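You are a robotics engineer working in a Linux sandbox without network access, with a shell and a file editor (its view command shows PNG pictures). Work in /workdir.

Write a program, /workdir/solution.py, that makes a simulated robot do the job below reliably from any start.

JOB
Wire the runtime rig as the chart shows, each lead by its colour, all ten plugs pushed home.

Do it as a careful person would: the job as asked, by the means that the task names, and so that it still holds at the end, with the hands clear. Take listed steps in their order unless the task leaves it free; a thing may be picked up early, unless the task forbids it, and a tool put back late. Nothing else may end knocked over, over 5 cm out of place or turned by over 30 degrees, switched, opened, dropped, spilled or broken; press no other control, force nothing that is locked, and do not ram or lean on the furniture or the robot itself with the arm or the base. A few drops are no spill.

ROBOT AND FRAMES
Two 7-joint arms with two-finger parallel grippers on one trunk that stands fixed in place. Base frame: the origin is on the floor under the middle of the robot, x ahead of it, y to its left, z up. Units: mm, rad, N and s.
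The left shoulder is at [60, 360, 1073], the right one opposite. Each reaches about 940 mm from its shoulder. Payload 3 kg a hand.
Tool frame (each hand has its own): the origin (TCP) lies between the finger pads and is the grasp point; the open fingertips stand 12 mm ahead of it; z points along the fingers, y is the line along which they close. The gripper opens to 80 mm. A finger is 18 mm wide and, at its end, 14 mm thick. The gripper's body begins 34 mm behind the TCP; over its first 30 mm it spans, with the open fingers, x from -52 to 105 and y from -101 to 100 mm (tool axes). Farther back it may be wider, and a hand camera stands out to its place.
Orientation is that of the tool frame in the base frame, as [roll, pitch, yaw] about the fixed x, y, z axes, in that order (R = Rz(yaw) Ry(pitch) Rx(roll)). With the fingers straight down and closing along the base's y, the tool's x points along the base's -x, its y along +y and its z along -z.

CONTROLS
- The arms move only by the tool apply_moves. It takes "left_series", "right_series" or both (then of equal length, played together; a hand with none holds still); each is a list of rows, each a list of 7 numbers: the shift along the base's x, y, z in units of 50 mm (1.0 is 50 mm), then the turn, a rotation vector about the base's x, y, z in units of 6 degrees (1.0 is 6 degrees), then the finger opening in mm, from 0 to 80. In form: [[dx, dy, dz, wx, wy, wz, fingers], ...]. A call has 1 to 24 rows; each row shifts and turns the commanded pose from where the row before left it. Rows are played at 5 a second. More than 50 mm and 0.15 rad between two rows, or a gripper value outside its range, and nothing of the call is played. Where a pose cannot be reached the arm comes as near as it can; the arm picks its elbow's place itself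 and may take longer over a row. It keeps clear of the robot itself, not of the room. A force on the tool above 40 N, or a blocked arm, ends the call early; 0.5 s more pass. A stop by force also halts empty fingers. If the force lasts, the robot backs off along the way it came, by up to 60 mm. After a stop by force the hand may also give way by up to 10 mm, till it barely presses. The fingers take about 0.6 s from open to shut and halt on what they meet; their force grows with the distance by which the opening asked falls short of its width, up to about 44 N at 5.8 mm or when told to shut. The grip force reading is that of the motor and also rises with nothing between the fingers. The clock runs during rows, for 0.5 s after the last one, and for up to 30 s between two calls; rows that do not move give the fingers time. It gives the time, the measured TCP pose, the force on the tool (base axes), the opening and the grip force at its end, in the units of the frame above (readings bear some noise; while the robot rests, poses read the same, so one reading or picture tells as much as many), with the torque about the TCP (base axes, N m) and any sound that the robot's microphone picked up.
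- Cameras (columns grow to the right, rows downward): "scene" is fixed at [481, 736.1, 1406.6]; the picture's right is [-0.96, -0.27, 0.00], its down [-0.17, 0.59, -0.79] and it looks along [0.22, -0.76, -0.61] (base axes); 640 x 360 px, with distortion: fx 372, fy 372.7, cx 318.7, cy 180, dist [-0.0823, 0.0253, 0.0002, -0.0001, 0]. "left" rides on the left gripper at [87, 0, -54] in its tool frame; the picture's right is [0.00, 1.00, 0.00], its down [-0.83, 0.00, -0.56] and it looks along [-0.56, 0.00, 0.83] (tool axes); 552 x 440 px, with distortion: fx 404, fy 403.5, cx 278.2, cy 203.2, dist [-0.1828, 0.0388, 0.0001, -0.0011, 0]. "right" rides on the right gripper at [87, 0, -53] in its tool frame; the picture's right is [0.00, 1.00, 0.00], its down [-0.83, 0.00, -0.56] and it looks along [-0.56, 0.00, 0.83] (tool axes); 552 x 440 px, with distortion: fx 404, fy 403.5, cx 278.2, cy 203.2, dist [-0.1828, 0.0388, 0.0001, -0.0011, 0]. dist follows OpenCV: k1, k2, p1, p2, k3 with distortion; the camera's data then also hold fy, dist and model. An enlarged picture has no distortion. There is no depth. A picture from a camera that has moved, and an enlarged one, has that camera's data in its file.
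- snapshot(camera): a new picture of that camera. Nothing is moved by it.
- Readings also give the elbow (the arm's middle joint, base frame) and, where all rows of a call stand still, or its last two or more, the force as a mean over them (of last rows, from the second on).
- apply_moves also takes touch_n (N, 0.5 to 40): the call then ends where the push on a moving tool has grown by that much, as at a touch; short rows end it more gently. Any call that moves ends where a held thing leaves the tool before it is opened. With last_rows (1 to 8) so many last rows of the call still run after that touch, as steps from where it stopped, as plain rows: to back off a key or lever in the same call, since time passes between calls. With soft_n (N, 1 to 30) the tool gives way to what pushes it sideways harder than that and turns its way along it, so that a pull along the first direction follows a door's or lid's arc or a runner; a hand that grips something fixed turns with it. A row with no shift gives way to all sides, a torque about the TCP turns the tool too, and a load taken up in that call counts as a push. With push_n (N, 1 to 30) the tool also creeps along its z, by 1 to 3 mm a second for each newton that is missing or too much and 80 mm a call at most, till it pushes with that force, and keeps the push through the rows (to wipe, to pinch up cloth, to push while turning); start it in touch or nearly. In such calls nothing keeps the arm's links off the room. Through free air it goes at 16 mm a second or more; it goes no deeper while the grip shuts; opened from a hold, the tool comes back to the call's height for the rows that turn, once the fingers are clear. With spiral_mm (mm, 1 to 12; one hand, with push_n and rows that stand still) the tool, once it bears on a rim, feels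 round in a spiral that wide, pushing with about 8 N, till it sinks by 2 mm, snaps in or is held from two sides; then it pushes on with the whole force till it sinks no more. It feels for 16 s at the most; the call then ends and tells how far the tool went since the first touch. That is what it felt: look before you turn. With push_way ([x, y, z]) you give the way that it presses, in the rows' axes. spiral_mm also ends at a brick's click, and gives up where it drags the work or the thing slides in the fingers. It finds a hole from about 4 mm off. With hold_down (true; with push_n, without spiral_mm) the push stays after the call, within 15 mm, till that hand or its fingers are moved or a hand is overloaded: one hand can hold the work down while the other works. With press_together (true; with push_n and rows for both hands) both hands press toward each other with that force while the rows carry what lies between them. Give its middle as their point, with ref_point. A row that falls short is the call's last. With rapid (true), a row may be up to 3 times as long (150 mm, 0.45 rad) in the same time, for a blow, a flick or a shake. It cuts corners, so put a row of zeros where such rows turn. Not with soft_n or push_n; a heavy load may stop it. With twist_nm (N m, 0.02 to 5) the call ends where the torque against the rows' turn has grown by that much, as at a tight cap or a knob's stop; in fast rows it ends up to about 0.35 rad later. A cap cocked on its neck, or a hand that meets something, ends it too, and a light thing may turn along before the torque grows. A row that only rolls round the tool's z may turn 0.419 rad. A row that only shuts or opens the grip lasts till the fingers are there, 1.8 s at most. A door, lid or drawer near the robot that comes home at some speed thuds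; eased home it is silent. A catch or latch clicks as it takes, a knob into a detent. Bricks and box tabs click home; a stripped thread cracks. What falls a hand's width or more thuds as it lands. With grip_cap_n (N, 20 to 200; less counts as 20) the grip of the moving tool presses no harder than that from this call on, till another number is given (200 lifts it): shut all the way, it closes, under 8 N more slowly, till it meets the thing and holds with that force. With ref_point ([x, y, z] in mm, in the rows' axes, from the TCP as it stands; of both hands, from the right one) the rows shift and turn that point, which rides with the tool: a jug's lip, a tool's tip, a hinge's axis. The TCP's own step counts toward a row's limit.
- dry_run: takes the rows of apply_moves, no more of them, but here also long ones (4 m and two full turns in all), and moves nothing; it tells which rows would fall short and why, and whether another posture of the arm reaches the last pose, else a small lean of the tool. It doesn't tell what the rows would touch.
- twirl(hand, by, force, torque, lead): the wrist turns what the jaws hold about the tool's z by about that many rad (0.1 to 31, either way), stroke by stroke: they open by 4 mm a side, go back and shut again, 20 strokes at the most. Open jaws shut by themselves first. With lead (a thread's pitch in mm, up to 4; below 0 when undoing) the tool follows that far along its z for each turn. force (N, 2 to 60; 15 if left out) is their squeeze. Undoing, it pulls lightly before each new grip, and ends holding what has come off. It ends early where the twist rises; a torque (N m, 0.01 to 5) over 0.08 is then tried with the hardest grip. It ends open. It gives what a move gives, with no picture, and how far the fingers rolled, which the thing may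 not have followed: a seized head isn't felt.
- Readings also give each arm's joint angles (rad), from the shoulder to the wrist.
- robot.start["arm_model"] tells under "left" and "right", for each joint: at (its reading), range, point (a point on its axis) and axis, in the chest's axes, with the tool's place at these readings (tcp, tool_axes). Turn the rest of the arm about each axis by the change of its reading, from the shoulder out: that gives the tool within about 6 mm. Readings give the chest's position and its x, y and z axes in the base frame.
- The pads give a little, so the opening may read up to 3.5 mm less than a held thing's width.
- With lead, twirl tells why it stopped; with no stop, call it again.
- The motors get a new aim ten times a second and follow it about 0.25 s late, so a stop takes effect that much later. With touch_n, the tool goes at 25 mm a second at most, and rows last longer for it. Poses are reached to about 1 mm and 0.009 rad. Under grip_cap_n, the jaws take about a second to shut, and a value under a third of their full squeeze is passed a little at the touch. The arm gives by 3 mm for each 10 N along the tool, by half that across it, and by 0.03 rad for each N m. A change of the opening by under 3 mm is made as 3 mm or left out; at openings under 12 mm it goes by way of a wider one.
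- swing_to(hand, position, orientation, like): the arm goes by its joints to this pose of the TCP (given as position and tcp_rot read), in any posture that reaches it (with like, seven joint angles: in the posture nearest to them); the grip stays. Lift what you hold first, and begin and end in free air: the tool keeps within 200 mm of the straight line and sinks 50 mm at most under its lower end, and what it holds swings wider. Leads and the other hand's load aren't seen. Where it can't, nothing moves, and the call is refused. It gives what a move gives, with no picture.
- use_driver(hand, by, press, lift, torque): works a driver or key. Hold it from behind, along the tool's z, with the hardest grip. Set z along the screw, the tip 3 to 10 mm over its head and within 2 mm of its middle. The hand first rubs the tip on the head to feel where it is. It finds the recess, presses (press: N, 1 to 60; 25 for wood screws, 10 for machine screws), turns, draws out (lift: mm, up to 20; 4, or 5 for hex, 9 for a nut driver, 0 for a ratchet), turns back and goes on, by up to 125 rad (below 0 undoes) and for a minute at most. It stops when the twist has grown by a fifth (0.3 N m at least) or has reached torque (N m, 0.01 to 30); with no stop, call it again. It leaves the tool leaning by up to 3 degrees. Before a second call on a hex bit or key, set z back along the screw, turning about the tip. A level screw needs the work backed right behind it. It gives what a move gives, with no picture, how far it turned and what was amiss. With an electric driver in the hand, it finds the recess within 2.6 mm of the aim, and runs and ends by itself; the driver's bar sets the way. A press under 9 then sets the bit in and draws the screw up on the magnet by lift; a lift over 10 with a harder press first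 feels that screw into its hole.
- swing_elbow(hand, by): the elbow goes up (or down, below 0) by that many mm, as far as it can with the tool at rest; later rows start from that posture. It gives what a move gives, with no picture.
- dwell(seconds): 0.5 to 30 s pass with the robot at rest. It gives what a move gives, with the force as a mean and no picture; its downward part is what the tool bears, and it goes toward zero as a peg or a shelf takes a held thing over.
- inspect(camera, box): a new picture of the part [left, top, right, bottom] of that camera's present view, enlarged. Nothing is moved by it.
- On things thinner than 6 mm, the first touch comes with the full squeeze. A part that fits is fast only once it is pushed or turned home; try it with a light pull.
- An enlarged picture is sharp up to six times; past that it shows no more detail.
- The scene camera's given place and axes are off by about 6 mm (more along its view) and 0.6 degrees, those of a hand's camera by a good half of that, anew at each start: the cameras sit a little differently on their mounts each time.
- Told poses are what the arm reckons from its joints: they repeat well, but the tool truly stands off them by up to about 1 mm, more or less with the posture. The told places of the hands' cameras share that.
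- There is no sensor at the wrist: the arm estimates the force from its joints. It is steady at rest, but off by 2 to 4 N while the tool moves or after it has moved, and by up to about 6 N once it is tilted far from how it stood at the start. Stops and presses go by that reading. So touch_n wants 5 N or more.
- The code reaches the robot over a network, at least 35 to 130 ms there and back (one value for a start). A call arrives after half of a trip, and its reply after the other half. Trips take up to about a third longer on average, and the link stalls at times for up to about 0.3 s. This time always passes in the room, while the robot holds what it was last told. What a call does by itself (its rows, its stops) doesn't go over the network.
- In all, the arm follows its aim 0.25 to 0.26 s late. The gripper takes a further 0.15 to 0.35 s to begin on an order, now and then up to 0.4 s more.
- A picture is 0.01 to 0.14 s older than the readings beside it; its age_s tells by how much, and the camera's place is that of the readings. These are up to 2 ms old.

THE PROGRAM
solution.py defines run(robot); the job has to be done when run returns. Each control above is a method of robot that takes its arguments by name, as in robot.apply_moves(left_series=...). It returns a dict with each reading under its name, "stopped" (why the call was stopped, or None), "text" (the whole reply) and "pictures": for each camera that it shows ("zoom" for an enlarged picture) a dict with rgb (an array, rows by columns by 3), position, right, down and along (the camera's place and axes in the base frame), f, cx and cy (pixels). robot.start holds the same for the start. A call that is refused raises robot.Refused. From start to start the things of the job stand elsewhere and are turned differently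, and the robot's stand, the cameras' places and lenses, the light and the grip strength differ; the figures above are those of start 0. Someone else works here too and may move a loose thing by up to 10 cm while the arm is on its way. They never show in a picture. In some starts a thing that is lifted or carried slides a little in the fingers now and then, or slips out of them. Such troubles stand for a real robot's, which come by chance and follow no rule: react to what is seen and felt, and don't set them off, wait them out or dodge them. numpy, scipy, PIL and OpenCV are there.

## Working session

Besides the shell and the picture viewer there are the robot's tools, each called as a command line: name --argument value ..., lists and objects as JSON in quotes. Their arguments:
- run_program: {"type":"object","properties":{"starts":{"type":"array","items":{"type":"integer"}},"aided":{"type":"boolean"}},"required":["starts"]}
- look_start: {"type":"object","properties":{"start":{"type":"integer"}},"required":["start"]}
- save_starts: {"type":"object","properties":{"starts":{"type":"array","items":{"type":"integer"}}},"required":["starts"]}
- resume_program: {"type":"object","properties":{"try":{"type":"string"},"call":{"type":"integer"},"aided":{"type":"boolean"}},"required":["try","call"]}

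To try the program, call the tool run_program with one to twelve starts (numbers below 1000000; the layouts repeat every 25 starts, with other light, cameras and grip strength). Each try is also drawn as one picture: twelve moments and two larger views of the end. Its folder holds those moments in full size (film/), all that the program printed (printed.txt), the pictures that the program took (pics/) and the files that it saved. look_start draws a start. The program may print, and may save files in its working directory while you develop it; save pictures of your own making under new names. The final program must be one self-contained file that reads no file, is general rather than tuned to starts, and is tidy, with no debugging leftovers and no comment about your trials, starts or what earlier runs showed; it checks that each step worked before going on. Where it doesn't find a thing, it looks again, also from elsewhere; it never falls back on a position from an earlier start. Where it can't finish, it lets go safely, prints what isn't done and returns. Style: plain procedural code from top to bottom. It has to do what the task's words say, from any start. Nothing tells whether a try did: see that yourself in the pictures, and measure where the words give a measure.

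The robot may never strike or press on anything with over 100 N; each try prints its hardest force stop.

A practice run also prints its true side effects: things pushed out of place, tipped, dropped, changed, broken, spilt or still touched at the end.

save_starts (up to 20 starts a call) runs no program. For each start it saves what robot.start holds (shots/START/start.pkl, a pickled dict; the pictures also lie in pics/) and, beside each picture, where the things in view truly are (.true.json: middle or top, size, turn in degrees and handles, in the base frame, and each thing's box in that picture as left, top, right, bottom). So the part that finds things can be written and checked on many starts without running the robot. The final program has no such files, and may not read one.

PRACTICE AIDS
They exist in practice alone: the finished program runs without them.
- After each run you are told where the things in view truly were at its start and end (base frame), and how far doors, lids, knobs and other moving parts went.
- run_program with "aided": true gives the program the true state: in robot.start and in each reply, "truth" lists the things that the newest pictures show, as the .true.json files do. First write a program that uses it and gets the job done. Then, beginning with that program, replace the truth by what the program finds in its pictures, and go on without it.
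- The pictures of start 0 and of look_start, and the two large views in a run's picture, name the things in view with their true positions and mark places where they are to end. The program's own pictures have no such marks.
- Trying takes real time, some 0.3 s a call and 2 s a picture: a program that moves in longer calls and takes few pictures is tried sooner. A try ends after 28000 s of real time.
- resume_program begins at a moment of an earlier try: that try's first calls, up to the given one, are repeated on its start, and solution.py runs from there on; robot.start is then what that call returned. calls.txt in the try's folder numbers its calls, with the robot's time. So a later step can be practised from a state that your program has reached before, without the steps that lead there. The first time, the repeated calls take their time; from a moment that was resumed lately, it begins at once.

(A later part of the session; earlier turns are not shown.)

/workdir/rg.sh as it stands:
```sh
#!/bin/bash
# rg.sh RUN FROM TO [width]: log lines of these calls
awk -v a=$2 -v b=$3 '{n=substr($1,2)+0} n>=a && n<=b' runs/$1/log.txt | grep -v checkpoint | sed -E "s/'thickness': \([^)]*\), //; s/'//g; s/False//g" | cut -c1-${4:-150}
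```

run_program --starts '[200,201,202,203,204,205,206,207,208,209,210,211]' --aided false

```text
start 200: the program ran to its end; ended at 674 s after 550 calls; force stops 2, the hardest at 40 N; side effects: none; picture: runs/024_start200/film.png
truly, at the start (base frame, mm): black lead middle [557.0, 136.0, 744.0]; black plug middle [651.0, 181.0, 746.0], turned -81.0 degrees; black plug middle [658.0, 117.0, 746.0], turned -85.0 degrees; red lead middle [594.0, 327.0, 743.0]; red plug middle [697.0, 339.0, 746.0], turned -102.0 degrees; red plug middle [684.0, 274.0, 746.0], turned -102.0 degrees; yellow lead middle [613.0, 72.0, 743.0]; yellow plug middle [711.0, 52.0, 746.0], turned -120.0 degrees; yellow plug middle [678.0, -5.0, 746.0], turned -122.0 degrees; green lead middle [512.0, -197.0, 742.0]; green plug middle [614.0, -189.0, 746.0], turned -105.0 degrees; green plug middle [597.0, -253.0, 746.0], turned -105.0 degrees; white lead middle [591.0, -142.0, 743.0]; white plug middle [672.0, -93.0, 746.0], turned -67.0 degrees; white plug middle [698.0, -154.0, 746.0], turned -67.0 degrees; runtime logger middle [825.0, -241.0, 795.0], turned -98.0 degrees
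truly, at the end (base frame, mm): black lead middle [679.0, 206.0, 767.0]; black plug middle [749.0, 313.0, 782.0], turned -79.0 degrees; black plug middle [778.0, 121.0, 782.0], turned -90.0 degrees; red lead middle [673.0, 204.0, 765.0]; red plug middle [760.0, 258.0, 782.0], turned -79.0 degrees; red plug middle [778.0, 175.0, 782.0], turned -90.0 degrees; yellow lead middle [682.0, 30.0, 764.0]; yellow plug middle [775.0, 67.0, 782.0], turned -90.0 degrees; yellow plug middle [774.0, -9.0, 782.0], turned -90.0 degrees; green lead middle [687.0, -135.0, 767.0]; green plug middle [778.0, -63.0, 782.0], turned -90.0 degrees; green plug middle [778.0, -209.0, 782.0], turned -90.0 degrees; white lead middle [688.0, -181.0, 765.0]; white plug middle [776.0, -117.0, 782.0], turned -89.0 degrees; white plug middle [778.0, -265.0, 781.0], turned -91.0 degrees; scrap tray middle [635.0, 675.0, 773.0], turned -90.0 degrees
Not sure: a plug on the logger did not look fully home.

start 201: the program ran to its end; ended at 996 s after 738 calls; force stops 1, the hardest at 40 N; side effects: none; picture: runs/024_start201/film.png
truly, at the start (base frame, mm): black lead middle [526.0, -21.0, 745.0]; black plug middle [616.0, 37.0, 746.0], turned -76.0 degrees; black plug middle [627.0, -30.0, 746.0], turned -74.0 degrees; red lead middle [526.0, 179.0, 743.0]; red plug middle [628.0, 197.0, 746.0], turned -98.0 degrees; red plug middle [619.0, 132.0, 746.0], turned -98.0 degrees; yellow lead middle [540.0, -101.0, 744.0]; yellow plug middle [638.0, -107.0, 746.0], turned -112.0 degrees; yellow plug middle [619.0, -168.0, 746.0], turned -113.0 degrees; green lead middle [527.0, -385.0, 743.0]; green plug middle [630.0, -386.0, 746.0], turned -110.0 degrees; green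 plug middle [608.0, -448.0, 746.0], turned -110.0 degrees; white lead middle [563.0, -214.0, 743.0]; white plug middle [665.0, -224.0, 746.0], turned -114.0 degrees; white plug middle [638.0, -284.0, 746.0], turned -114.0 degrees; runtime logger middle [774.0, -385.0, 795.0], turned -88.0 degrees
truly, at the end (base frame, mm): black lead middle [639.0, 44.0, 767.0]; black plug middle [714.0, 160.0, 782.0], turned -85.0 degrees; black plug middle [723.0, -40.0, 782.0], turned -85.0 degrees; red lead middle [625.0, 54.0, 761.0]; red plug middle [718.0, 105.0, 782.0], turned -86.0 degrees; red plug middle [719.0, 14.0, 782.0], turned -86.0 degrees; yellow lead middle [670.0, -94.0, 769.0]; yellow plug middle [719.0, -93.0, 780.0], turned -86.0 degrees; yellow plug middle [704.0, -164.0, 781.0], turned -85.0 degrees; green lead middle [673.0, -272.0, 768.0]; green plug middle [710.0, -217.0, 782.0], turned -87.0 degrees; green plug middle [727.0, -352.0, 782.0], turned -93.0 degrees; white lead middle [630.0, -341.0, 768.0]; white plug middle [713.0, -271.0, 782.0], turned -87.0 degrees; white plug middle [723.0, -408.0, 782.0], turned -93.0 degrees; scrap tray middle [585.0, 525.0, 773.0], turned -90.0 degrees
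Not sure: a plug on the driver did not look fully home.

start 202: the program ran to its end; ended at 687 s after 532 calls; force stops 0; side effects: none; picture: runs/024_start202/film.png
truly, at the start (base frame, mm): black lead middle [634.0, 113.0, 745.0]; black plug middle [732.0, 156.0, 746.0], turned -86.0 degrees; black plug middle [731.0, 90.0, 746.0], turned -83.0 degrees; red lead middle [526.0, 191.0, 742.0]; red plug middle [618.0, 240.0, 746.0], turned -81.0 degrees; red plug middle [628.0, 175.0, 746.0], turned -81.0 degrees; yellow lead middle [573.0, 54.0, 744.0]; yellow plug middle [670.0, 32.0, 747.0], turned -124.0 degrees; yellow plug middle [644.0, -16.0, 746.0], turned -115.0 degrees; green lead middle [600.0, -235.0, 743.0]; green plug middle [699.0, -207.0, 746.0], turned -93.0 degrees; green plug middle [695.0, -273.0, 746.0], turned -93.0 degrees; white lead middle [585.0, -119.0, 743.0]; white plug middle [686.0, -103.0, 746.0], turned -100.0 degrees; white plug middle [675.0, -168.0, 746.0], turned -100.0 degrees; runtime logger middle [850.0, -232.0, 795.0], turned -90.0 degrees
truly, at the end (base frame, mm): black lead middle [681.0, 201.0, 768.0]; black plug middle [756.0, 303.0, 782.0], turned -81.0 degrees; black plug middle [779.0, 118.0, 782.0], turned -90.0 degrees; red lead middle [677.0, 200.0, 762.0]; red plug middle [765.0, 248.0, 782.0], turned -82.0 degrees; red plug middle [779.0, 172.0, 782.0], turned -90.0 degrees; yellow lead middle [684.0, 32.0, 762.0]; yellow plug middle [776.0, 64.0, 782.0], turned -90.0 degrees; yellow plug middle [775.0, -13.0, 781.0], turned -90.0 degrees; green lead middle [688.0, -144.0, 762.0]; green plug middle [778.0, -67.0, 782.0], turned -90.0 degrees; green plug middle [775.0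, -204.0, 782.0], turned -89.0 degrees; white lead middle [691.0, -174.0, 761.0]; white plug middle [777.0, -121.0, 782.0], turned -90.0 degrees; white plug middle [776.0, -260.0, 782.0], turned -90.0 degrees; bench supply middle [857.0, 291.0, 795.0], turned -82.0 degrees

start 203: the program ran to its end; ended at 780 s after 612 calls; force stops 0; side effects: none; picture: runs/024_start203/film.png
truly, at the start (base frame, mm): black lead middle [475.0, 88.0, 743.0]; black plug middle [578.0, 105.0, 746.0], turned -99.0 degrees; black plug middle [567.0, 40.0, 746.0], turned -99.0 degrees; red lead middle [484.0, 208.0, 743.0]; red plug middle [588.0, 210.0, 746.0], turned -107.0 degrees; red plug middle [568.0, 147.0, 746.0], turned -107.0 degrees; yellow lead middle [456.0, -81.0, 744.0]; yellow plug middle [538.0, -22.0, 746.0], turned -71.0 degrees; yellow plug middle [555.0, -78.0, 747.0], turned -72.0 degrees; green lead middle [456.0, -277.0, 743.0]; green plug middle [558.0, -286.0, 746.0], turned -114.0 degrees; green plug middle [532.0, -346.0, 746.0], turned -113.0 degrees; white lead middle [474.0, -138.0, 744.0]; white plug middle [573.0, -159.0, 746.0], turned -120.0 degrees; white plug middle [545.0, -211.0, 746.0], turned -119.0 degrees; bench supply middle [775.0, 183.0, 795.0], turned -90.0 degrees
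truly, at the end (base frame, mm): black lead middle [593.0, 113.0, 767.0]; black plug middle [677.0, 211.0, 782.0], turned -89.0 degrees; black plug middle [678.0, 18.0, 782.0], turned -90.0 degrees; red lead middle [582.0, 113.0, 763.0]; red plug middle [678.0, 155.0, 782.0], turned -90.0 degrees; red plug middle [679.0, 72.0, 782.0], turned -90.0 degrees; yellow lead middle [582.0, -75.0, 765.0]; yellow plug middle [674.0, -36.0, 782.0], turned -90.0 degrees; yellow plug middle [676.0, -112.0, 782.0], turned -90.0 degrees; green lead middle [585.0, -233.0, 769.0]; green plug middle [677.0, -165.0, 782.0], turned -91.0 degrees; green plug middle [667.0, -317.0, 782.0], turned -83.0 degrees; white lead middle [587.0, -298.0, 766.0]; white plug middle [677.0, -220.0, 782.0], turned -90.0 degrees; white plug middle [674.0, -372.0, 782.0], turned -83.0 degrees; alcohol bottle cap middle [725.0, 565.0, 894.0], turned -80.0 degrees

start 204: the program ran to its end; ended at 601 s after 471 calls; force stops 0; side effects: none; picture: runs/024_start204/film.png
truly, at the start (base frame, mm): black lead middle [613.0, 57.0, 743.0]; black plug middle [703.0, 109.0, 746.0], turned -78.0 degrees; black plug middle [716.0, 45.0, 746.0], turned -78.0 degrees; red lead middle [632.0, 227.0, 743.0]; red plug middle [733.0, 252.0, 746.0], turned -94.0 degrees; red plug middle [727.0, 186.0, 746.0], turned -94.0 degrees; yellow lead middle [588.0, -103.0, 743.0]; yellow plug middle [676.0, -54.0, 746.0], turned -80.0 degrees; yellow plug middle [688.0, -119.0, 746.0], turned -80.0 degrees; green lead middle [555.0, -311.0, 743.0]; green plug middle [657.0, -323.0, 746.0], turned -115.0 degrees; green plug middle [629.0, -383.0, 746.0], turned -115.0 degrees; white lead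 middle [644.0, -259.0, 743.0]; white plug middle [738.0, -217.0, 746.0], turned -84.0 degrees; white plug middle [744.0, -283.0, 746.0], turned -84.0 degrees; runtime logger middle [850.0, -332.0, 795.0], turned -90.0 degrees
truly, at the end (base frame, mm): black lead middle [692.0, 115.0, 768.0]; black plug middle [777.0, 211.0, 782.0], turned -90.0 degrees; black plug middle [778.0, 22.0, 782.0], turned -90.0 degrees; red lead middle [682.0, 116.0, 764.0]; red plug middle [778.0, 155.0, 782.0], turned -90.0 degrees; red plug middle [779.0, 76.0, 782.0], turned -90.0 degrees; yellow lead middle [681.0, -68.0, 765.0]; yellow plug middle [775.0, -31.0, 782.0], turned -91.0 degrees; yellow plug middle [774.0, -108.0, 782.0], turned -92.0 degrees; green lead middle [686.0, -234.0, 765.0]; green plug middle [774.0, -162.0, 782.0], turned -92.0 degrees; green plug middle [777.0, -304.0, 782.0], turned -91.0 degrees; white lead middle [697.0, -257.0, 768.0]; white plug middle [773.0, -216.0, 782.0], turned -92.0 degrees; white plug middle [777.0, -359.0, 782.0], turned -91.0 degrees; fume fan middle [900.0, 480.0, 845.0], turned 180.0 degrees

start 205: the program ran to its end; ended at 665 s after 544 calls; force stops 0; side effects: none; picture: runs/024_start205/film.png
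truly, at the start (base frame, mm): black lead middle [546.0, 151.0, 743.0]; black plug middle [649.0, 163.0, 746.0], turned -102.0 degrees; black plug middle [636.0, 99.0, 746.0], turned -102.0 degrees; red lead middle [540.0, 340.0, 743.0]; red plug middle [644.0, 333.0, 746.0], turned -113.0 degrees; red plug middle [619.0, 272.0, 746.0], turned -113.0 degrees; yellow lead middle [522.0, 0.0, 743.0]; yellow plug middle [606.0, 56.0, 746.0], turned -75.0 degrees; yellow plug middle [622.0, -8.0, 746.0], turned -75.0 degrees; green lead middle [577.0, -222.0, 743.0]; green plug middle [678.0, -240.0, 746.0], turned -119.0 degrees; green plug middle [645.0, -298.0, 746.0], turned -119.0 degrees; white lead middle [546.0, -131.0, 743.0]; white plug middle [632.0, -76.0, 746.0], turned -76.0 degrees; white plug middle [648.0, -140.0, 746.0], turned -76.0 degrees; runtime logger middle [800.0, -232.0, 795.0], turned -90.0 degrees
truly, at the end (base frame, mm): black lead middle [637.0, 214.0, 770.0]; black plug middle [715.0, 310.0, 782.0], turned -84.0 degrees; black plug middle [728.0, 115.0, 782.0], turned -90.0 degrees; red lead middle [629.0, 205.0, 763.0]; red plug middle [720.0, 255.0, 782.0], turned -84.0 degrees; red plug middle [729.0, 169.0, 782.0], turned -90.0 degrees; yellow lead middle [632.0, 23.0, 763.0]; yellow plug middle [725.0, 61.0, 782.0], turned -90.0 degrees; yellow plug middle [725.0, -13.0, 782.0], turned -90.0 degrees; green lead middle [637.0, -139.0, 763.0]; green plug middle [727.0, -67.0, 782.0], turned -90.0 degrees; green plug middle [728.0, -203.0, 782.0], turned -91.0 degrees; white lead middle [645.0, -174.0, 764.0]; white plug middle [727.0, -121.0, 782.0], turned -90.0 degrees; white plug middle [727.0, -259.0, 782.0], turned -91.0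 degrees; bench supply middle [815.0, 293.0, 795.0], turned -84.0 degrees

start 206: the program ran to its end; ended at 865 s after 656 calls; force stops 0; side effects: none; picture: runs/024_start206/film.png
truly, at the start (base frame, mm): black lead middle [611.0, 108.0, 743.0]; black plug middle [714.0, 121.0, 746.0], turned -102.0 degrees; black plug middle [701.0, 56.0, 746.0], turned -102.0 degrees; red lead middle [572.0, 195.0, 744.0]; red plug middle [674.0, 175.0, 746.0], turned -120.0 degrees; red plug middle [640.0, 116.0, 747.0], turned -120.0 degrees; yellow lead middle [557.0, -43.0, 744.0]; yellow plug middle [647.0, 5.0, 746.0], turned -78.0 degrees; yellow plug middle [655.0, -53.0, 746.0], turned -78.0 degrees; green lead middle [578.0, -308.0, 743.0]; green plug middle [653.0, -238.0, 746.0], turned -65.0 degrees; green plug middle [680.0, -298.0, 746.0], turned -65.0 degrees; white lead middle [630.0, -53.0, 743.0]; white plug middle [723.0, -12.0, 746.0], turned -85.0 degrees; white plug middle [729.0, -78.0, 746.0], turned -84.0 degrees
truly, at the end (base frame, mm): black lead middle [694.0, 163.0, 767.0]; black plug middle [778.0, 261.0, 782.0], turned -90.0 degrees; black plug middle [778.0, 67.0, 782.0], turned -90.0 degrees; red lead middle [682.0, 165.0, 762.0]; red plug middle [777.0, 205.0, 782.0], turned -90.0 degrees; red plug middle [778.0, 121.0, 782.0], turned -90.0 degrees; yellow lead middle [681.0, -25.0, 767.0]; yellow plug middle [775.0, 13.0, 783.0], turned -89.0 degrees; yellow plug middle [774.0, -63.0, 782.0], turned -90.0 degrees; green lead middle [719.0, -163.0, 784.0]; green plug middle [777.0, -117.0, 782.0], turned 89.0 degrees; green plug middle [776.0, -262.0, 782.0], turned -89.0 degrees; white lead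 middle [686.0, -246.0, 766.0]; white plug middle [777.0, -172.0, 782.0], turned -90.0 degrees; white plug middle [776.0, -318.0, 782.0], turned -89.0 degrees; fume fan middle [900.0, 530.0, 845.0], turned 180.0 degrees

start 207: the program ran to its end; ended at 550 s after 443 calls; force stops 0; side effects: none; picture: runs/024_start207/film.png
truly, at the start (base frame, mm): black lead middle [581.0, 145.0, 744.0]; black plug middle [669.0, 200.0, 746.0], turned -77.0 degrees; black plug middle [684.0, 135.0, 746.0], turned -76.0 degrees; red lead middle [593.0, 332.0, 743.0]; red plug middle [697.0, 341.0, 746.0], turned -103.0 degrees; red plug middle [681.0, 277.0, 746.0], turned -103.0 degrees; yellow lead middle [570.0, 80.0, 744.0]; yellow plug middle [669.0, 60.0, 746.0], turned -120.0 degrees; yellow plug middle [635.0, 3.0, 746.0], turned -121.0 degrees; green lead middle [524.0, -246.0, 742.0]; green plug middle [602.0, -178.0, 746.0], turned -68.0 degrees; green plug middle [627.0, -240.0, 746.0], turned -68.0 degrees; white lead middle [607.0, -89.0, 743.0]; white plug middle [707.0, -66.0, 746.0], turned -96.0 degrees; white plug middle [700.0, -132.0, 746.0], turned -96.0 degrees; bench supply middle [875.0, 283.0, 795.0], turned -90.0 degrees
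truly, at the end (base frame, mm): black lead middle [695.0, 207.0, 767.0]; black plug middle [777.0, 311.0, 782.0], turned -89.0 degrees; black plug middle [779.0, 118.0, 782.0], turned -90.0 degrees; red lead middle [685.0, 212.0, 763.0]; red plug middle [778.0, 255.0, 782.0], turned -90.0 degrees; red plug middle [779.0, 172.0, 782.0], turned -90.0 degrees; yellow lead middle [707.0, 70.0, 766.0]; yellow plug middle [776.0, 64.0, 782.0], turned -90.0 degrees; yellow plug middle [775.0, -13.0, 782.0], turned -92.0 degrees; green lead middle [686.0, -136.0, 766.0]; green plug middle [778.0, -68.0, 782.0], turned -90.0 degrees; green plug middle [778.0, -203.0, 782.0], turned -90.0 degrees; white lead middle [686.0, -191.0, 765.0]; white plug middle [778.0, -122.0, 782.0], turned -90.0 degrees; white plug middle [778.0, -259.0, 782.0], turned -90.0 degrees; bench supply middle [875.0, 283.0, 795.0], turned -90.0 degrees

start 208: the program ran to its end; ended at 664 s after 514 calls; force stops 0; side effects: none; picture: runs/024_start208/film.png
truly, at the start (base frame, mm): black lead middle [471.0, 122.0, 743.0]; black plug middle [558.0, 178.0, 746.0], turned -76.0 degrees; black plug middle [574.0, 114.0, 746.0], turned -76.0 degrees; red lead middle [474.0, 304.0, 743.0]; red plug middle [578.0, 300.0, 746.0], turned -111.0 degrees; red plug middle [554.0, 238.0, 746.0], turned -111.0 degrees; yellow lead middle [514.0, 15.0, 743.0]; yellow plug middle [604.0, 61.0, 746.0], turned -82.0 degrees; yellow plug middle [613.0, -4.0, 746.0], turned -82.0 degrees; green lead middle [470.0, -251.0, 743.0]; green plug middle [543.0, -179.0, 746.0], turned -64.0 degrees; green plug middle [572.0, -239.0, 746.0], turned -64.0 degrees; white lead middle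 [408.0, 38.0, 741.0]; white plug middle [510.0, 27.0, 746.0], turned -116.0 degrees; white plug middle [482.0, -33.0, 746.0], turned -115.0 degrees; bench supply middle [775.0, 283.0, 795.0], turned -90.0 degrees
truly, at the end (base frame, mm): black lead middle [593.0, 215.0, 768.0]; black plug middle [677.0, 311.0, 782.0], turned -90.0 degrees; black plug middle [678.0, 120.0, 782.0], turned -90.0 degrees; red lead middle [582.0, 214.0, 764.0]; red plug middle [677.0, 255.0, 782.0], turned -90.0 degrees; red plug middle [678.0, 174.0, 782.0], turned -90.0 degrees; yellow lead middle [582.0, 25.0, 763.0]; yellow plug middle [675.0, 66.0, 782.0], turned -89.0 degrees; yellow plug middle [675.0, -12.0, 782.0], turned -91.0 degrees; green lead middle [586.0, -134.0, 765.0]; green plug middle [676.0, -66.0, 782.0], turned -91.0 degrees; green plug middle [678.0, -203.0, 782.0], turned -90.0 degrees; white lead middle [586.0, -190.0, 764.0]; white plug middle [676.0, -120.0, 782.0], turned -90.0 degrees; white plug middle [677.0, -259.0, 782.0], turned -90.0 degrees; bench supply middle [775.0, 283.0, 795.0], turned -90.0 degrees

start 209: the program ran to its end; ended at 552 s after 469 calls; force stops 0; side effects: none; picture: runs/024_start209/film.png
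truly, at the start (base frame, mm): black lead middle [586.0, 114.0, 743.0]; black plug middle [658.0, 189.0, 746.0], turned -63.0 degrees; black plug middle [688.0, 130.0, 746.0], turned -63.0 degrees; red lead middle [608.0, 317.0, 743.0]; red plug middle [713.0, 313.0, 746.0], turned -111.0 degrees; red plug middle [689.0, 251.0, 746.0], turned -111.0 degrees; yellow lead middle [609.0, 1.0, 743.0]; yellow plug middle [698.0, 48.0, 746.0], turned -82.0 degrees; yellow plug middle [708.0, -17.0, 746.0], turned -82.0 degrees; green lead middle [515.0, -190.0, 742.0]; green plug middle [614.0, -164.0, 746.0], turned -94.0 degrees; green plug middle [610.0, -229.0, 746.0], turned -94.0 degrees; white lead middle [623.0, -123.0, 743.0]; white plug middle [724.0, -109.0, 746.0], turned -100.0 degrees; white plug middle [713.0, -174.0, 746.0], turned -100.0 degrees; bench supply middle [860.0, 302.0, 795.0], turned -74.0 degrees
truly, at the end (base frame, mm): black lead middle [682.0, 208.0, 770.0]; black plug middle [758.0, 302.0, 782.0], turned -74.0 degrees; black plug middle [779.0, 121.0, 782.0], turned -90.0 degrees; red lead middle [681.0, 200.0, 763.0]; red plug middle [774.0, 248.0, 782.0], turned -74.0 degrees; red plug middle [779.0, 174.0, 782.0], turned -90.0 degrees; yellow lead middle [683.0, 27.0, 762.0]; yellow plug middle [776.0, 66.0, 782.0], turned -89.0 degrees; yellow plug middle [775.0, -12.0, 781.0], turned -90.0 degrees; green lead middle [686.0, -134.0, 767.0]; green plug middle [778.0, -67.0, 782.0], turned -90.0 degrees; green plug middle [778.0, -203.0, 781.0], turned -90.0 degrees; white lead middle [687.0, -188.0, 764.0]; white plug middle [778.0, -121.0, 782.0], turned -90.0 degrees; white plug middle [777.0, -259.0, 782.0], turned -90.0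 degrees; bench supply middle [860.0, 302.0, 795.0], turned -74.0 degrees

start 210: the program ran to its end; ended at 830 s after 616 calls; force stops 0; side effects: none; picture: runs/024_start210/film.png
truly, at the start (base frame, mm): black lead middle [485.0, 182.0, 743.0]; black plug middle [589.0, 185.0, 746.0], turned -107.0 degrees; black plug middle [569.0, 122.0, 746.0], turned -107.0 degrees; red lead middle [489.0, 307.0, 743.0]; red plug middle [593.0, 301.0, 746.0], turned -112.0 degrees; red plug middle [568.0, 239.0, 746.0], turned -112.0 degrees; yellow lead middle [521.0, -8.0, 743.0]; yellow plug middle [613.0, 32.0, 746.0], turned -85.0 degrees; yellow plug middle [618.0, -33.0, 746.0], turned -85.0 degrees; green lead middle [518.0, -179.0, 743.0]; green plug middle [620.0, -192.0, 746.0], turned -116.0 degrees; green plug middle [591.0, -251.0, 746.0], turned -116.0 degrees; white lead middle [446.0, -102.0, 743.0]; white plug middle [540.0, -61.0, 746.0], turned -85.0 degrees; white plug middle [546.0, -126.0, 746.0], turned -87.0 degrees; bench supply middle [775.0, 283.0, 795.0], turned -90.0 degrees
truly, at the end (base frame, mm): black lead middle [594.0, 213.0, 767.0]; black plug middle [678.0, 310.0, 782.0], turned -89.0 degrees; black plug middle [679.0, 118.0, 782.0], turned -90.0 degrees; red lead middle [582.0, 214.0, 762.0]; red plug middle [677.0, 255.0, 782.0], turned -90.0 degrees; red plug middle [678.0, 172.0, 782.0], turned -90.0 degrees; yellow lead middle [582.0, 26.0, 763.0]; yellow plug middle [675.0, 64.0, 782.0], turned -89.0 degrees; yellow plug middle [676.0, -13.0, 782.0], turned -90.0 degrees; green lead middle [586.0, -142.0, 765.0]; green plug middle [676.0, -67.0, 782.0], turned -90.0 degrees; green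 plug middle [678.0, -203.0, 782.0], turned -91.0 degrees; white lead middle [586.0, -188.0, 764.0]; white plug middle [677.0, -121.0, 782.0], turned -90.0 degrees; white plug middle [676.0, -259.0, 782.0], turned -91.0 degrees; bench supply middle [775.0, 283.0, 795.0], turned -90.0 degrees

start 211: the program ran to its end; ended at 670 s after 532 calls; force stops 0; side effects: none; picture: runs/024_start211/film.png
truly, at the start (base frame, mm): black lead middle [636.0, 125.0, 743.0]; black plug middle [735.0, 162.0, 746.0], turned -84.0 degrees; black plug middle [734.0, 99.0, 746.0], turned -87.0 degrees; red lead middle [559.0, 343.0, 743.0]; red plug middle [660.0, 320.0, 746.0], turned -121.0 degrees; red plug middle [626.0, 263.0, 746.0], turned -121.0 degrees; yellow lead middle [603.0, 49.0, 743.0]; yellow plug middle [700.0, 45.0, 746.0], turned -111.0 degrees; yellow plug middle [687.0, -9.0, 746.0], turned -109.0 degrees; green lead middle [534.0, -152.0, 743.0]; green plug middle [625.0, -104.0, 746.0], turned -81.0 degrees; green plug middle [636.0, -169.0, 746.0], turned -81.0 degrees; white lead middle [634.0, -100.0, 743.0]; white plug middle [732.0, -69.0, 746.0], turned -91.0 degrees; white plug middle [730.0, -135.0, 746.0], turned -91.0 degrees; runtime logger middle [816.0, -233.0, 795.0], turned -89.0 degrees
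truly, at the end (base frame, mm): black lead middle [684.0, 210.0, 770.0]; black plug middle [760.0, 307.0, 782.0], turned -90.0 degrees; black plug middle [779.0, 117.0, 782.0], turned -90.0 degrees; red lead middle [673.0, 204.0, 764.0]; red plug middle [759.0, 252.0, 782.0], turned -90.0 degrees; red plug middle [778.0, 171.0, 782.0], turned -90.0 degrees; yellow lead middle [682.0, 26.0, 763.0]; yellow plug middle [775.0, 63.0, 782.0], turned -90.0 degrees; yellow plug middle [775.0, -12.0, 781.0], turned -91.0 degrees; green lead middle [685.0, -135.0, 767.0]; green plug middle [777.0, -66.0, 782.0], turned -90.0 degrees; green plug middle [777.0, -204.0, 782.0], turned -90.0 degrees; white lead middle [685.0, -191.0, 764.0]; white plug middle [776.0, -120.0, 782.0], turned -90.0 degrees; white plug middle [776.0, -260.0, 782.0], turned -90.0 degrees; bench supply middle [856.0, 279.0, 795.0], turned -90.0 degrees
```

```bash
cd /workdir; python3 ev.py '024*' | cut -c1-260; for r in 200 201 206; do echo == $r; grep -E "seated|PRESS|RIM|!!|lettering|MISSING" runs/024_start$r/log.txt | cut -c1-160; done
```

```text
024:200 * r r b <b y y pw w <g g pp*p
024:201 r r b b y Ry~(272) Ty(285) Ty(300) Ry~(319) * Sy @py w w g Rg~(536) SgX(550) SgX(571) Sg ~X(608) g p*pp
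024:202 Sb r r b b y Ty(238) y Sg w X(340) X(352) Tw(367) <w g Rg~(482) g 
024:203 r r b b y y w Tw(366) *X(388) w pg Sg~X(503) Tg(518) Tg(533) Tg(549) Sg g 
024:204 r r b b y y w w g Rg~(393) Tg(408) Tg(423) g 
024:205 Sb r r b Tb(192) b y y Sg w w g Rg~(467) g p
024:206 Sb Sb r <r b b Sw y y w w Tg(406) X(434) g Tg(485) Tg(500) Tg(515) Sg Tg(554) Sg Sg g 
024:207 r r b b y y w w g g 
024:208 r r b b y y w Tw(316) w Tg(376) g Tg(426) Sg ~X(467) g 
024:209 r r b ~X(176) Tb(191) b y y w w <g g 
024:210 Sb r r b @b y y Sg w w g Tg(462) Rg~(486) Tg(502) ~X(520) ~X(535) ~X(550) Tg(565) g 
024:211 Sb Sb Sb r r b Rb(237) b y y w w Tg(439) <g Tg(488) g 
== 200
[25] !! STOP apply_moves stopped in row 1 (right hand): the force on the tool passed its limit at 40 N (the readings are from after the stop); th
[331] lettering logger [ 780.3 -233.9  -2.6] 0.8 []
[331] seated ('logger', 'CH 2') 0.94 6.4 -2.0
[331] PRESS ('logger', 'CH 2')
[335] seated ('logger', 'CH 2') 0.85 7.1 -2.0
[469] lettering logger [ 791.7 -236.   0.1] 0.75 []
[469] seated ('logger', 'CH 2') 0.94 5.0 0.1
[469] seated ('logger', 'CH 1') 0.8 0.8 -0.4
[469] PRESS ('logger', 'CH 2')
[473] seated ('logger', 'CH 2') 0.86 6.1 0.5
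[489] lettering sphere [791.9 -62.2  0.1] 0.83 []
[489] seated ('sphere', 'LED') 0.76 0.8 0.1
[489] seated ('sphere', 'TEMP') 0.91 1.3 -0.7
[489] seated ('sphere', 'LUX') 0.85 0.9 -0.1
[492] lettering driver [791.8 122.8  0.1] 0.8 []
[492] seated ('driver', 'IN +') 0.85 2.2 -0.7
[492] seated ('driver', 'IN -') 0.9 1.6 -0.3
[492] seated ('driver', 'LED OUT') 0.76 0.1 -0.9
[494] lettering supply [767.3 288.8 11.3] 0.83 []
[494] seated ('supply', 'OUT +') 0.84 1.4 0.1
[494] seated ('supply', 'OUT -') 0.9 1.0 0.1
[497] lettering logger [ 791.7 -235.9  0.2] 0.76 []
[497] seated ('logger', 'CH 2') 0.93 4.9 0.5
[497] seated ('logger', 'CH 1') 0.79 0.6 -0.4
[497] PRESS ('logger', 'CH 2')
[501] seated ('logger', 'CH 2') 0.85 6.0 0.6
[512] !! STOP apply_moves stopped in row 1 (right hand): the force on the tool passed its limit at 40 N (the readings are from after the stop); th
[517] lettering sphere [792.1 -62.7  0.1] 0.82 []
[517] seated ('sphere', 'LED') 0.76 0.9 0.4
[517] seated ('sphere', 'TEMP') 0.9 1.3 -0.3
[517] seated ('sphere', 'LUX') 0.85 0.9 0.2
[520] lettering driver [791.6 123.7  0.1] 0.81 []
[520] seated ('driver', 'IN +') 0.86 2.2 -1.6
[520] seated ('driver', 'IN -') 0.9 1.6 -1.2
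[520] seated ('driver', 'LED OUT') 0.76 0.0 -1.7
[522] lettering supply [767.1 289.6 11.3] 0.82 []
[522] seated ('supply', 'OUT +') 0.84 1.4 -0.9
[522] seated ('supply', 'OUT -') 0.91 0.9 -0.9
[525] lettering logger [ 791.7 -237.   0.3] 0.75 []
[525] seated ('logger', 'CH 2') 0.94 4.9 1.8
[525] seated ('logger', 'CH 1') 0.81 0.6 0.8
[525] PRESS ('logger', 'CH 2')
[529] seated ('logger', 'CH 2') 0.84 5.8 1.7
[544] lettering sphere [792.1 -62.8  0.1] 0.82 []
[544] seated ('sphere', 'LED') 0.77 0.8 0.2
[544] seated ('sphere', 'TEMP') 0.91 1.4 -0.5
[544] seated ('sphere', 'LUX') 0.86 0.9 -0.0
[547] lettering driver [791.7 123.  0.1] 0.8 []
[547] seated ('driver', 'IN +') 0.85 2.1 -1.0
[547] seated ('driver', 'IN -') 0.9 1.6 -0.6
[547] seated ('driver', 'LED OUT') 0.76 1.6 -1.1
[549] lettering supply [767.2 288.8 11.2] 0.83 []
[549] seated ('supply', 'OUT +') 0.85 1.3 -0.3
[549] seated ('supply', 'OUT -') 0.9 0.9 -0.3
== 201
[320] !! heard: thud
[374] RIM 0 0
[391] lettering driver [734.4 -38.4  4.5] 0.83 []
[391] seated ('driver', 'IN +') 0.84 1.4 -0.6
[391] seated ('driver', 'IN -') 0.79 1.1 -0.2
[391] seated ('driver', 'LED OUT') 0.72 4.2 2.0
[391] PRESS ('driver', 'LED OUT')
[394] seated ('driver', 'LED OUT') 0.85 4.5 1.5
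[648] lettering logger [ 737.2 -380.8  -3. ] 0.79 []
[648] seated ('logger', 'CH 2') 0.92 -0.1 0.2
[648] seated ('logger', 'CH 1') 0.77 0.6 -0.5
[650] lettering sphere [ 722.1 -215.8  2.9] 0.86 []
[650] seated ('sphere', 'LED') 0.77 0.5 -0.8
[650] seated ('sphere', 'TEMP') 0.88 -0.2 -0.4
[650] seated ('sphere', 'LUX') 0.85 1.0 0.1
[652] lettering driver [734.6 -38.1  4.6] 0.81 []
[652] seated ('driver', 'IN +') 0.85 1.6 -0.6
[652] seated ('driver', 'IN -') 0.84 1.2 -0.8
[652] seated ('driver', 'LED OUT') 0.73 5.5 1.4
[652] PRESS ('driver', 'LED OUT')
[655] seated ('driver', 'LED OUT') 0.86 5.7 0.4
[669] !! STOP apply_moves stopped in row 1 (right hand): the force on the tool passed its limit at 40 N (the readings are from after the stop); th
[675] lettering supply [728.5 134.  4.4] 0.81 []
[675] seated ('supply', 'OUT +') 0.82 2.0 -0.6
[675] seated ('supply', 'OUT -') 0.92 1.9 -1.0
[678] lettering logger [ 737.2 -380.5  -2.9] 0.8 []
[678] seated ('logger', 'CH 2') 0.93 -0.0 0.0
[678] seated ('logger', 'CH 1') 0.78 0.5 -0.7
[680] lettering sphere [ 722.2 -216.4  3. ] 0.86 []
[680] seated ('sphere', 'LED') 0.77 0.5 -0.5
[680] seated ('sphere', 'TEMP') 0.88 -0.1 0.0
[680] seated ('sphere', 'LUX') 0.86 0.9 0.7
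[682] lettering driver [734.5 -38.2  4.7] 0.8 []
[682] seated ('driver', 'IN +') 0.85 1.4 -0.3
[682] seated ('driver', 'IN -') 0.83 1.2 -0.6
[682] seated ('driver', 'LED OUT') 0.72 6.1 2.1
[682] PRESS ('driver', 'LED OUT')
[685] seated ('driver', 'LED OUT') 0.86 5.9 0.8
[704] lettering supply [728.4 134.9  4.3] 0.81 []
[704] seated ('supply', 'OUT +') 0.84 2.0 -1.5
[704] seated ('supply', 'OUT -') 0.93 2.0 -1.9
[707] lettering logger [ 737.3 -380.3  -3. ] 0.8 []
[707] seated ('logger', 'CH 2') 0.92 0.0 -0.5
[707] seated ('logger', 'CH 1') 0.78 0.7 -1.2
[709] lettering sphere [ 722.3 -216.   2.9] 0.87 []
[709] seated ('sphere', 'LED') 0.78 0.5 -1.1
[709] seated ('sphere', 'TEMP') 0.88 -0.3 -0.4
[709] seated ('sphere', 'LUX') 0.86 0.8 0.2
[711] lettering driver [734.8 -36.7  4.6] 0.81 []
[711] seated ('driver', 'IN +') 0.86 1.4 -1.7
[711] seated ('driver', 'IN -') 0.84 1.2 -1.9
[711] seated ('driver', 'LED OUT') 0.73 6.2 0.7
[711] PRESS ('driver', 'LED OUT')
[714] seated ('driver', 'LED OUT') 0.84 6.3 -0.9
[737] lettering supply [728.5 133.3  4.5] 0.82 []
[737] seated ('supply', 'OUT +') 0.84 2.0 0.3
[737] seated ('supply', 'OUT -') 0.92 1.8 -0.0
== 206
[598] lettering logger [ 790.1 -291.1  1.5] 0.87 []
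[598] seated ('logger', 'CH 2') 0.93 1.4 0.7
[598] seated ('logger', 'CH 1') 0.76 0.7 0.3
[600] lettering sphere [ 790.8 -116.4  0.2] 0.88 []
[600] seated ('sphere', 'LED') 0.83 1.0 0.4
[600] seated ('sphere', 'TEMP') 0.94 0.7 0.2
[603] lettering driver [792.1 66.5  0.3] 0.84 []
[603] seated ('driver', 'IN +') 0.92 0.6 -1.3
[603] seated ('driver', 'IN -') 0.94 0.5 -0.5
[603] seated ('driver', 'LED OUT') 0.88 1.2 -0.8
[605] lettering supply [790.7 233.5  0. ] 0.86 []
[605] seated ('supply', 'OUT +') 0.9 1.6 -0.0
[605] seated ('supply', 'OUT -') 0.95 0.3 -0.4
[648] lettering logger [ 789.8 -291.4  1.5] 0.87 []
[648] seated ('logger', 'CH 2') 0.94 1.7 1.2
[648] seated ('logger', 'CH 1') 0.77 1.0 0.5
[650] lettering sphere [ 791.2 -116.7  0.1] 0.89 []
[650] seated ('sphere', 'LED') 0.82 0.3 0.3
[650] seated ('sphere', 'TEMP') 0.94 1.5 -0.1
[650] seated ('sphere', 'LUX') 0.88 1.1 0.4
[653] lettering driver [791.7 66.2  0.2] 0.84 []
[653] seated ('driver', 'IN +') 0.91 0.6 -1.0
[653] seated ('driver', 'IN -') 0.94 0.4 -0.3
[653] seated ('driver', 'LED OUT') 0.89 1.1 -0.5
[655] lettering supply [790.9 231.1 -0.1] 0.85 []
[655] seated ('supply', 'OUT +') 0.9 1.7 0.3
[655] seated ('supply', 'OUT -') 0.96 0.3 -0.1
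```

View /workdir/runs/024_start206/film.png

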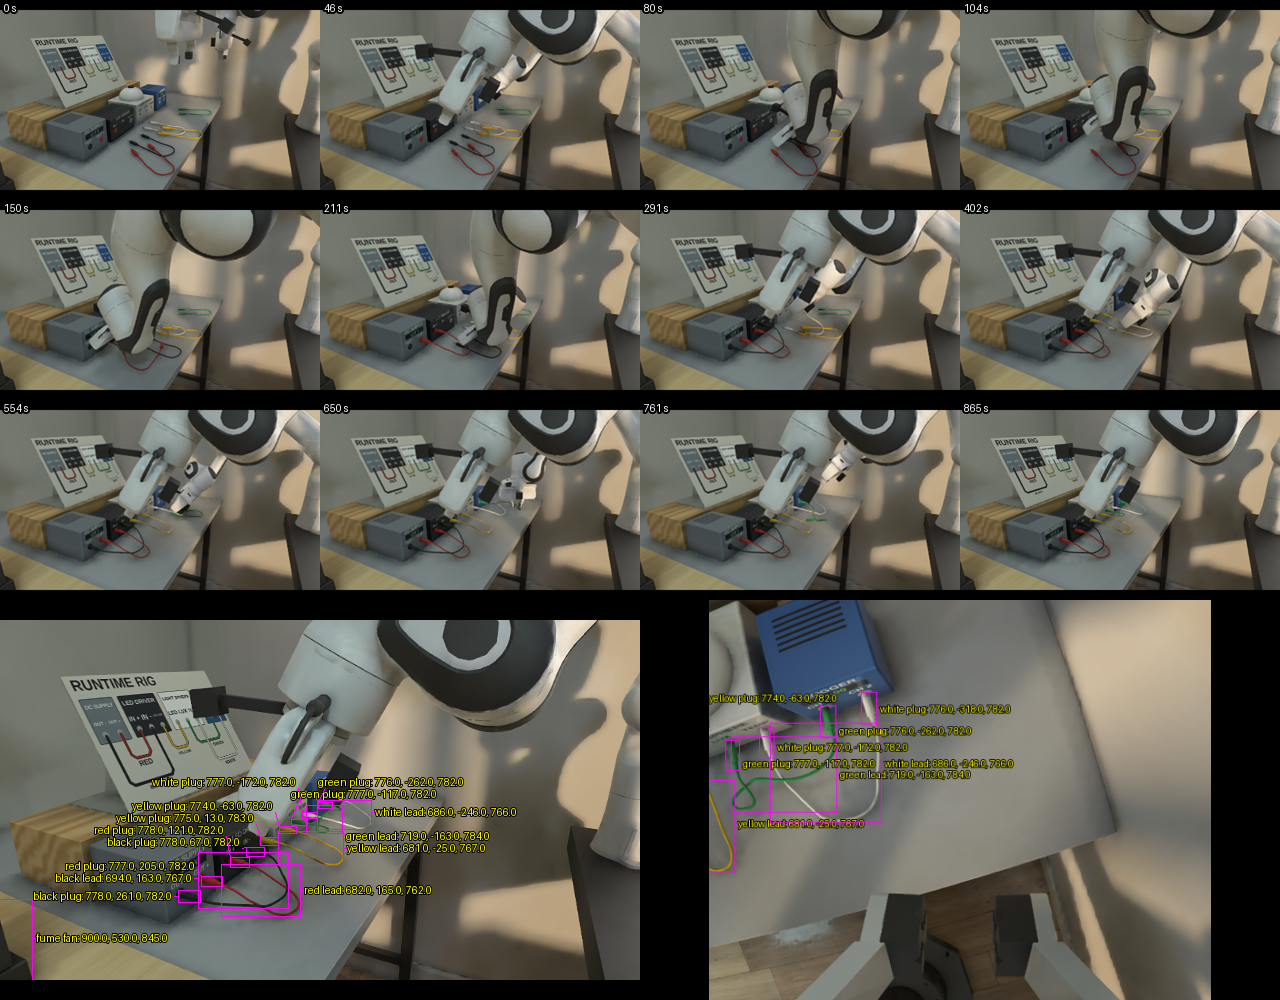

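```bash
cd /workdir && ./rg.sh 024_start200 10 32 130; echo; ./rg.sh 024_start200 300 352 130; ./rg.sh 024_start200 473 488 130
```

```text
[14] calibrated 36 0.56 {supply: ([766.9, 289. , 11. ]), driver: ([774.6, 119.6,  1. ]), sphere: ([786. , -65.9,  1.4]), logger: (
[19]   back -8.3 F 0.5
[20]   back -7.2 F 3.9
[21]   back -7.0 F 6.7
[22]   back -6.8 F 9.6
[23]   back -5.0 F 11.0
[24]   back -3.7 F 14.4
[25] !! STOP apply_moves stopped in row 1 (right hand): the force on the tool passed its limit at 40 N (the readings are from afte
[25]   back -1.3 F 1.3
[28] BACKED logger [ 769.3 -234.4  1.2] []

[302] down [-0.3 -0.2 -0.1] [-2.2, 0.1, 1.2] 
[304] shut 9.6 [-2.3, 0.2, 1.2] -0.1
[307] foreign 0.0 []
[310] foreign 0.0 []
[311] shoulder [ 23.3 -0.1 -10.3] true []
[311] socket (logger, CH 2) [ 765.8 -262.3 782. ] [ 768.9 -234.3  1.2] [] force [-1.8, 0.0, 0.9]
[314]   push -2.5 F -0.0 [0. 0.1 0. ] [-2.5 -0.7 -0.2]  
[315]   push -1.2 F -0.2 [ 0.2 -0.5 -0.1] [-1.2 -0.7 -0.4]  
[316]   push 0.5 F 1.9 [-1.9 -1.  1.1] [ 0.5 -0.4 -0.1]  
[317]   push 1.3 F 6.6 [-6.6 -0.5 0.6] [ 1.3 -0.5 0. ]  
[318]   push 2.2 F 8.8 [-8.8 -1.9 0.9] [ 2.2 -0.3 0. ]  
[319]   push 4.4 F 10.3 [-10.2 -2.7  0.8] [ 4.4 -0.3 -0.3]  
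[320]   push 5.8 F 11.3 [-11.3 -2.  2.1] [ 5.8 -0.2 -0.7]  
[321]   push 7.4 F 11.8 [-11.8 -2.2  2.4] [ 7.4 -0.8 -1.1]  
[322]   push 10.0 F 9.6 [-9.5 -2.8 1.4] [10. -1.3 -1.3]  
[323]   push 12.0 F 7.9 [-7.8 -4.2 -1.5] [12. -1.2 -1.1]  
[324]   push 14.2 F 9.5 [-9.4 -4.6 0. ] [14.2 -1.3 -0.9]  
[325]   push 16.1 F 10.1 [-10.  -4.7 -0.5] [16.1 -1. -0.7]  
[326]   push 18.0 F 11.1 [-11.  -5.  -0.4] [18. -0.9 -1. ]  
[328] left [-2.7, -1.5, 1.5]
[331] lettering logger [ 780.3 -233.9  -2.6] 0.8 []
[331] seated (logger, CH 2) 0.94 6.4 -2.0
[331] PRESS (logger, CH 2)
[335] seated (logger, CH 2) 0.85 7.1 -2.0
[338] boot 5.3 [-1.6, 0.7, 1.2]
[339]   push 0.1 F 4.0 [-4. -0.2 0.4] [ 0.1 -1.4 -0.2]  
[340]   push 0.5 F 6.6 [-6.6 -0.5 0.6] [ 0.5 -1.4 -0.4]  
[341]   push 1.6 F 10.2 [-10.3 -1.1  0.3] [ 1.6 -1.5 -0.6]  
[342]   push 4.1 F 11.1 [-11.2 -1.7  1. ] [ 4.1 -2.1 -0.3]  
[343]   push 6.2 F 11.3 [-11.4 -2.3  2.9] [ 6.2 -2.2 -0.6]  
[344]   push 7.5 F 13.9 [-14.1 -3.8  3.2] [ 7.5 -1.7 -0.2]  
[345]   push 9.3 F 13.5 [-13.7 -3.  3.3] [ 9.3 -1.9 -0.5]  
[346]   push 12.2 F 12.3 [-12.4 -2.8  2.5] [12.2 -1.4 -0.3]  
[347]   push 12.2 F 18.2 [-18.4 -3.2  2.9] [12.2 -1.4 -0.3]  
[348]   push 12.2 F 21.9 [-22.1 -3.5  3.5] [12.2 -1.3 -0.3]  
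[349]   push 14.4 F 24.4 [-24.7 -5.7  5.3] [14.3 -2.6 0.3]  
[350]   push 14.4 F 26.1 [-26.4 -6.4  4.8] [14.3 -2.6 0.3]  
[351]   push 14.4 F 29.7 [-30.  -6.5  5.8] [14.3 -2.6 0.3]  
[352]   push 14.4 F 33.4 [-33.7 -6.7  6.3] [14.3 -2.6 0.4]  
[473] seated (logger, CH 2) 0.86 6.1 0.5
[476] boot 5.4 [-0.8, -0.9, 0.8]
[477]   push -0.1 F 5.3 [-5.3 0.6 1. ] [-0.1 0.8 0.1]  
[478]   push 0.0 F 10.4 [-10.4 -0.3  1.5] [0. 0.8 0.1]  
[479]   push 0.0 F 16.0 [-16.  -1.3  2.4] [ 0.  0.8 -0.2]  
[480]   push 0.1 F 19.4 [-19.4 -1.3  2.1] [ 0.1 0.8 -1. ]  
[481]   push 0.2 F 25.5 [-25.5 -2.4  3.4] [ 0.2 0.9 -1.2]  
[482]   push 0.2 F 29.6 [-29.6 -2.8  4.5] [ 0.2 0.9 -1.3]  
[483]   push 0.2 F 33.1 [-33.1 -2.8  3.5] [ 0.2 0.9 -1.2]  
[484]   push 0.2 F 36.4 [-36.4 -2.8  4. ] [ 0.2 0.9 -1.2]  
```

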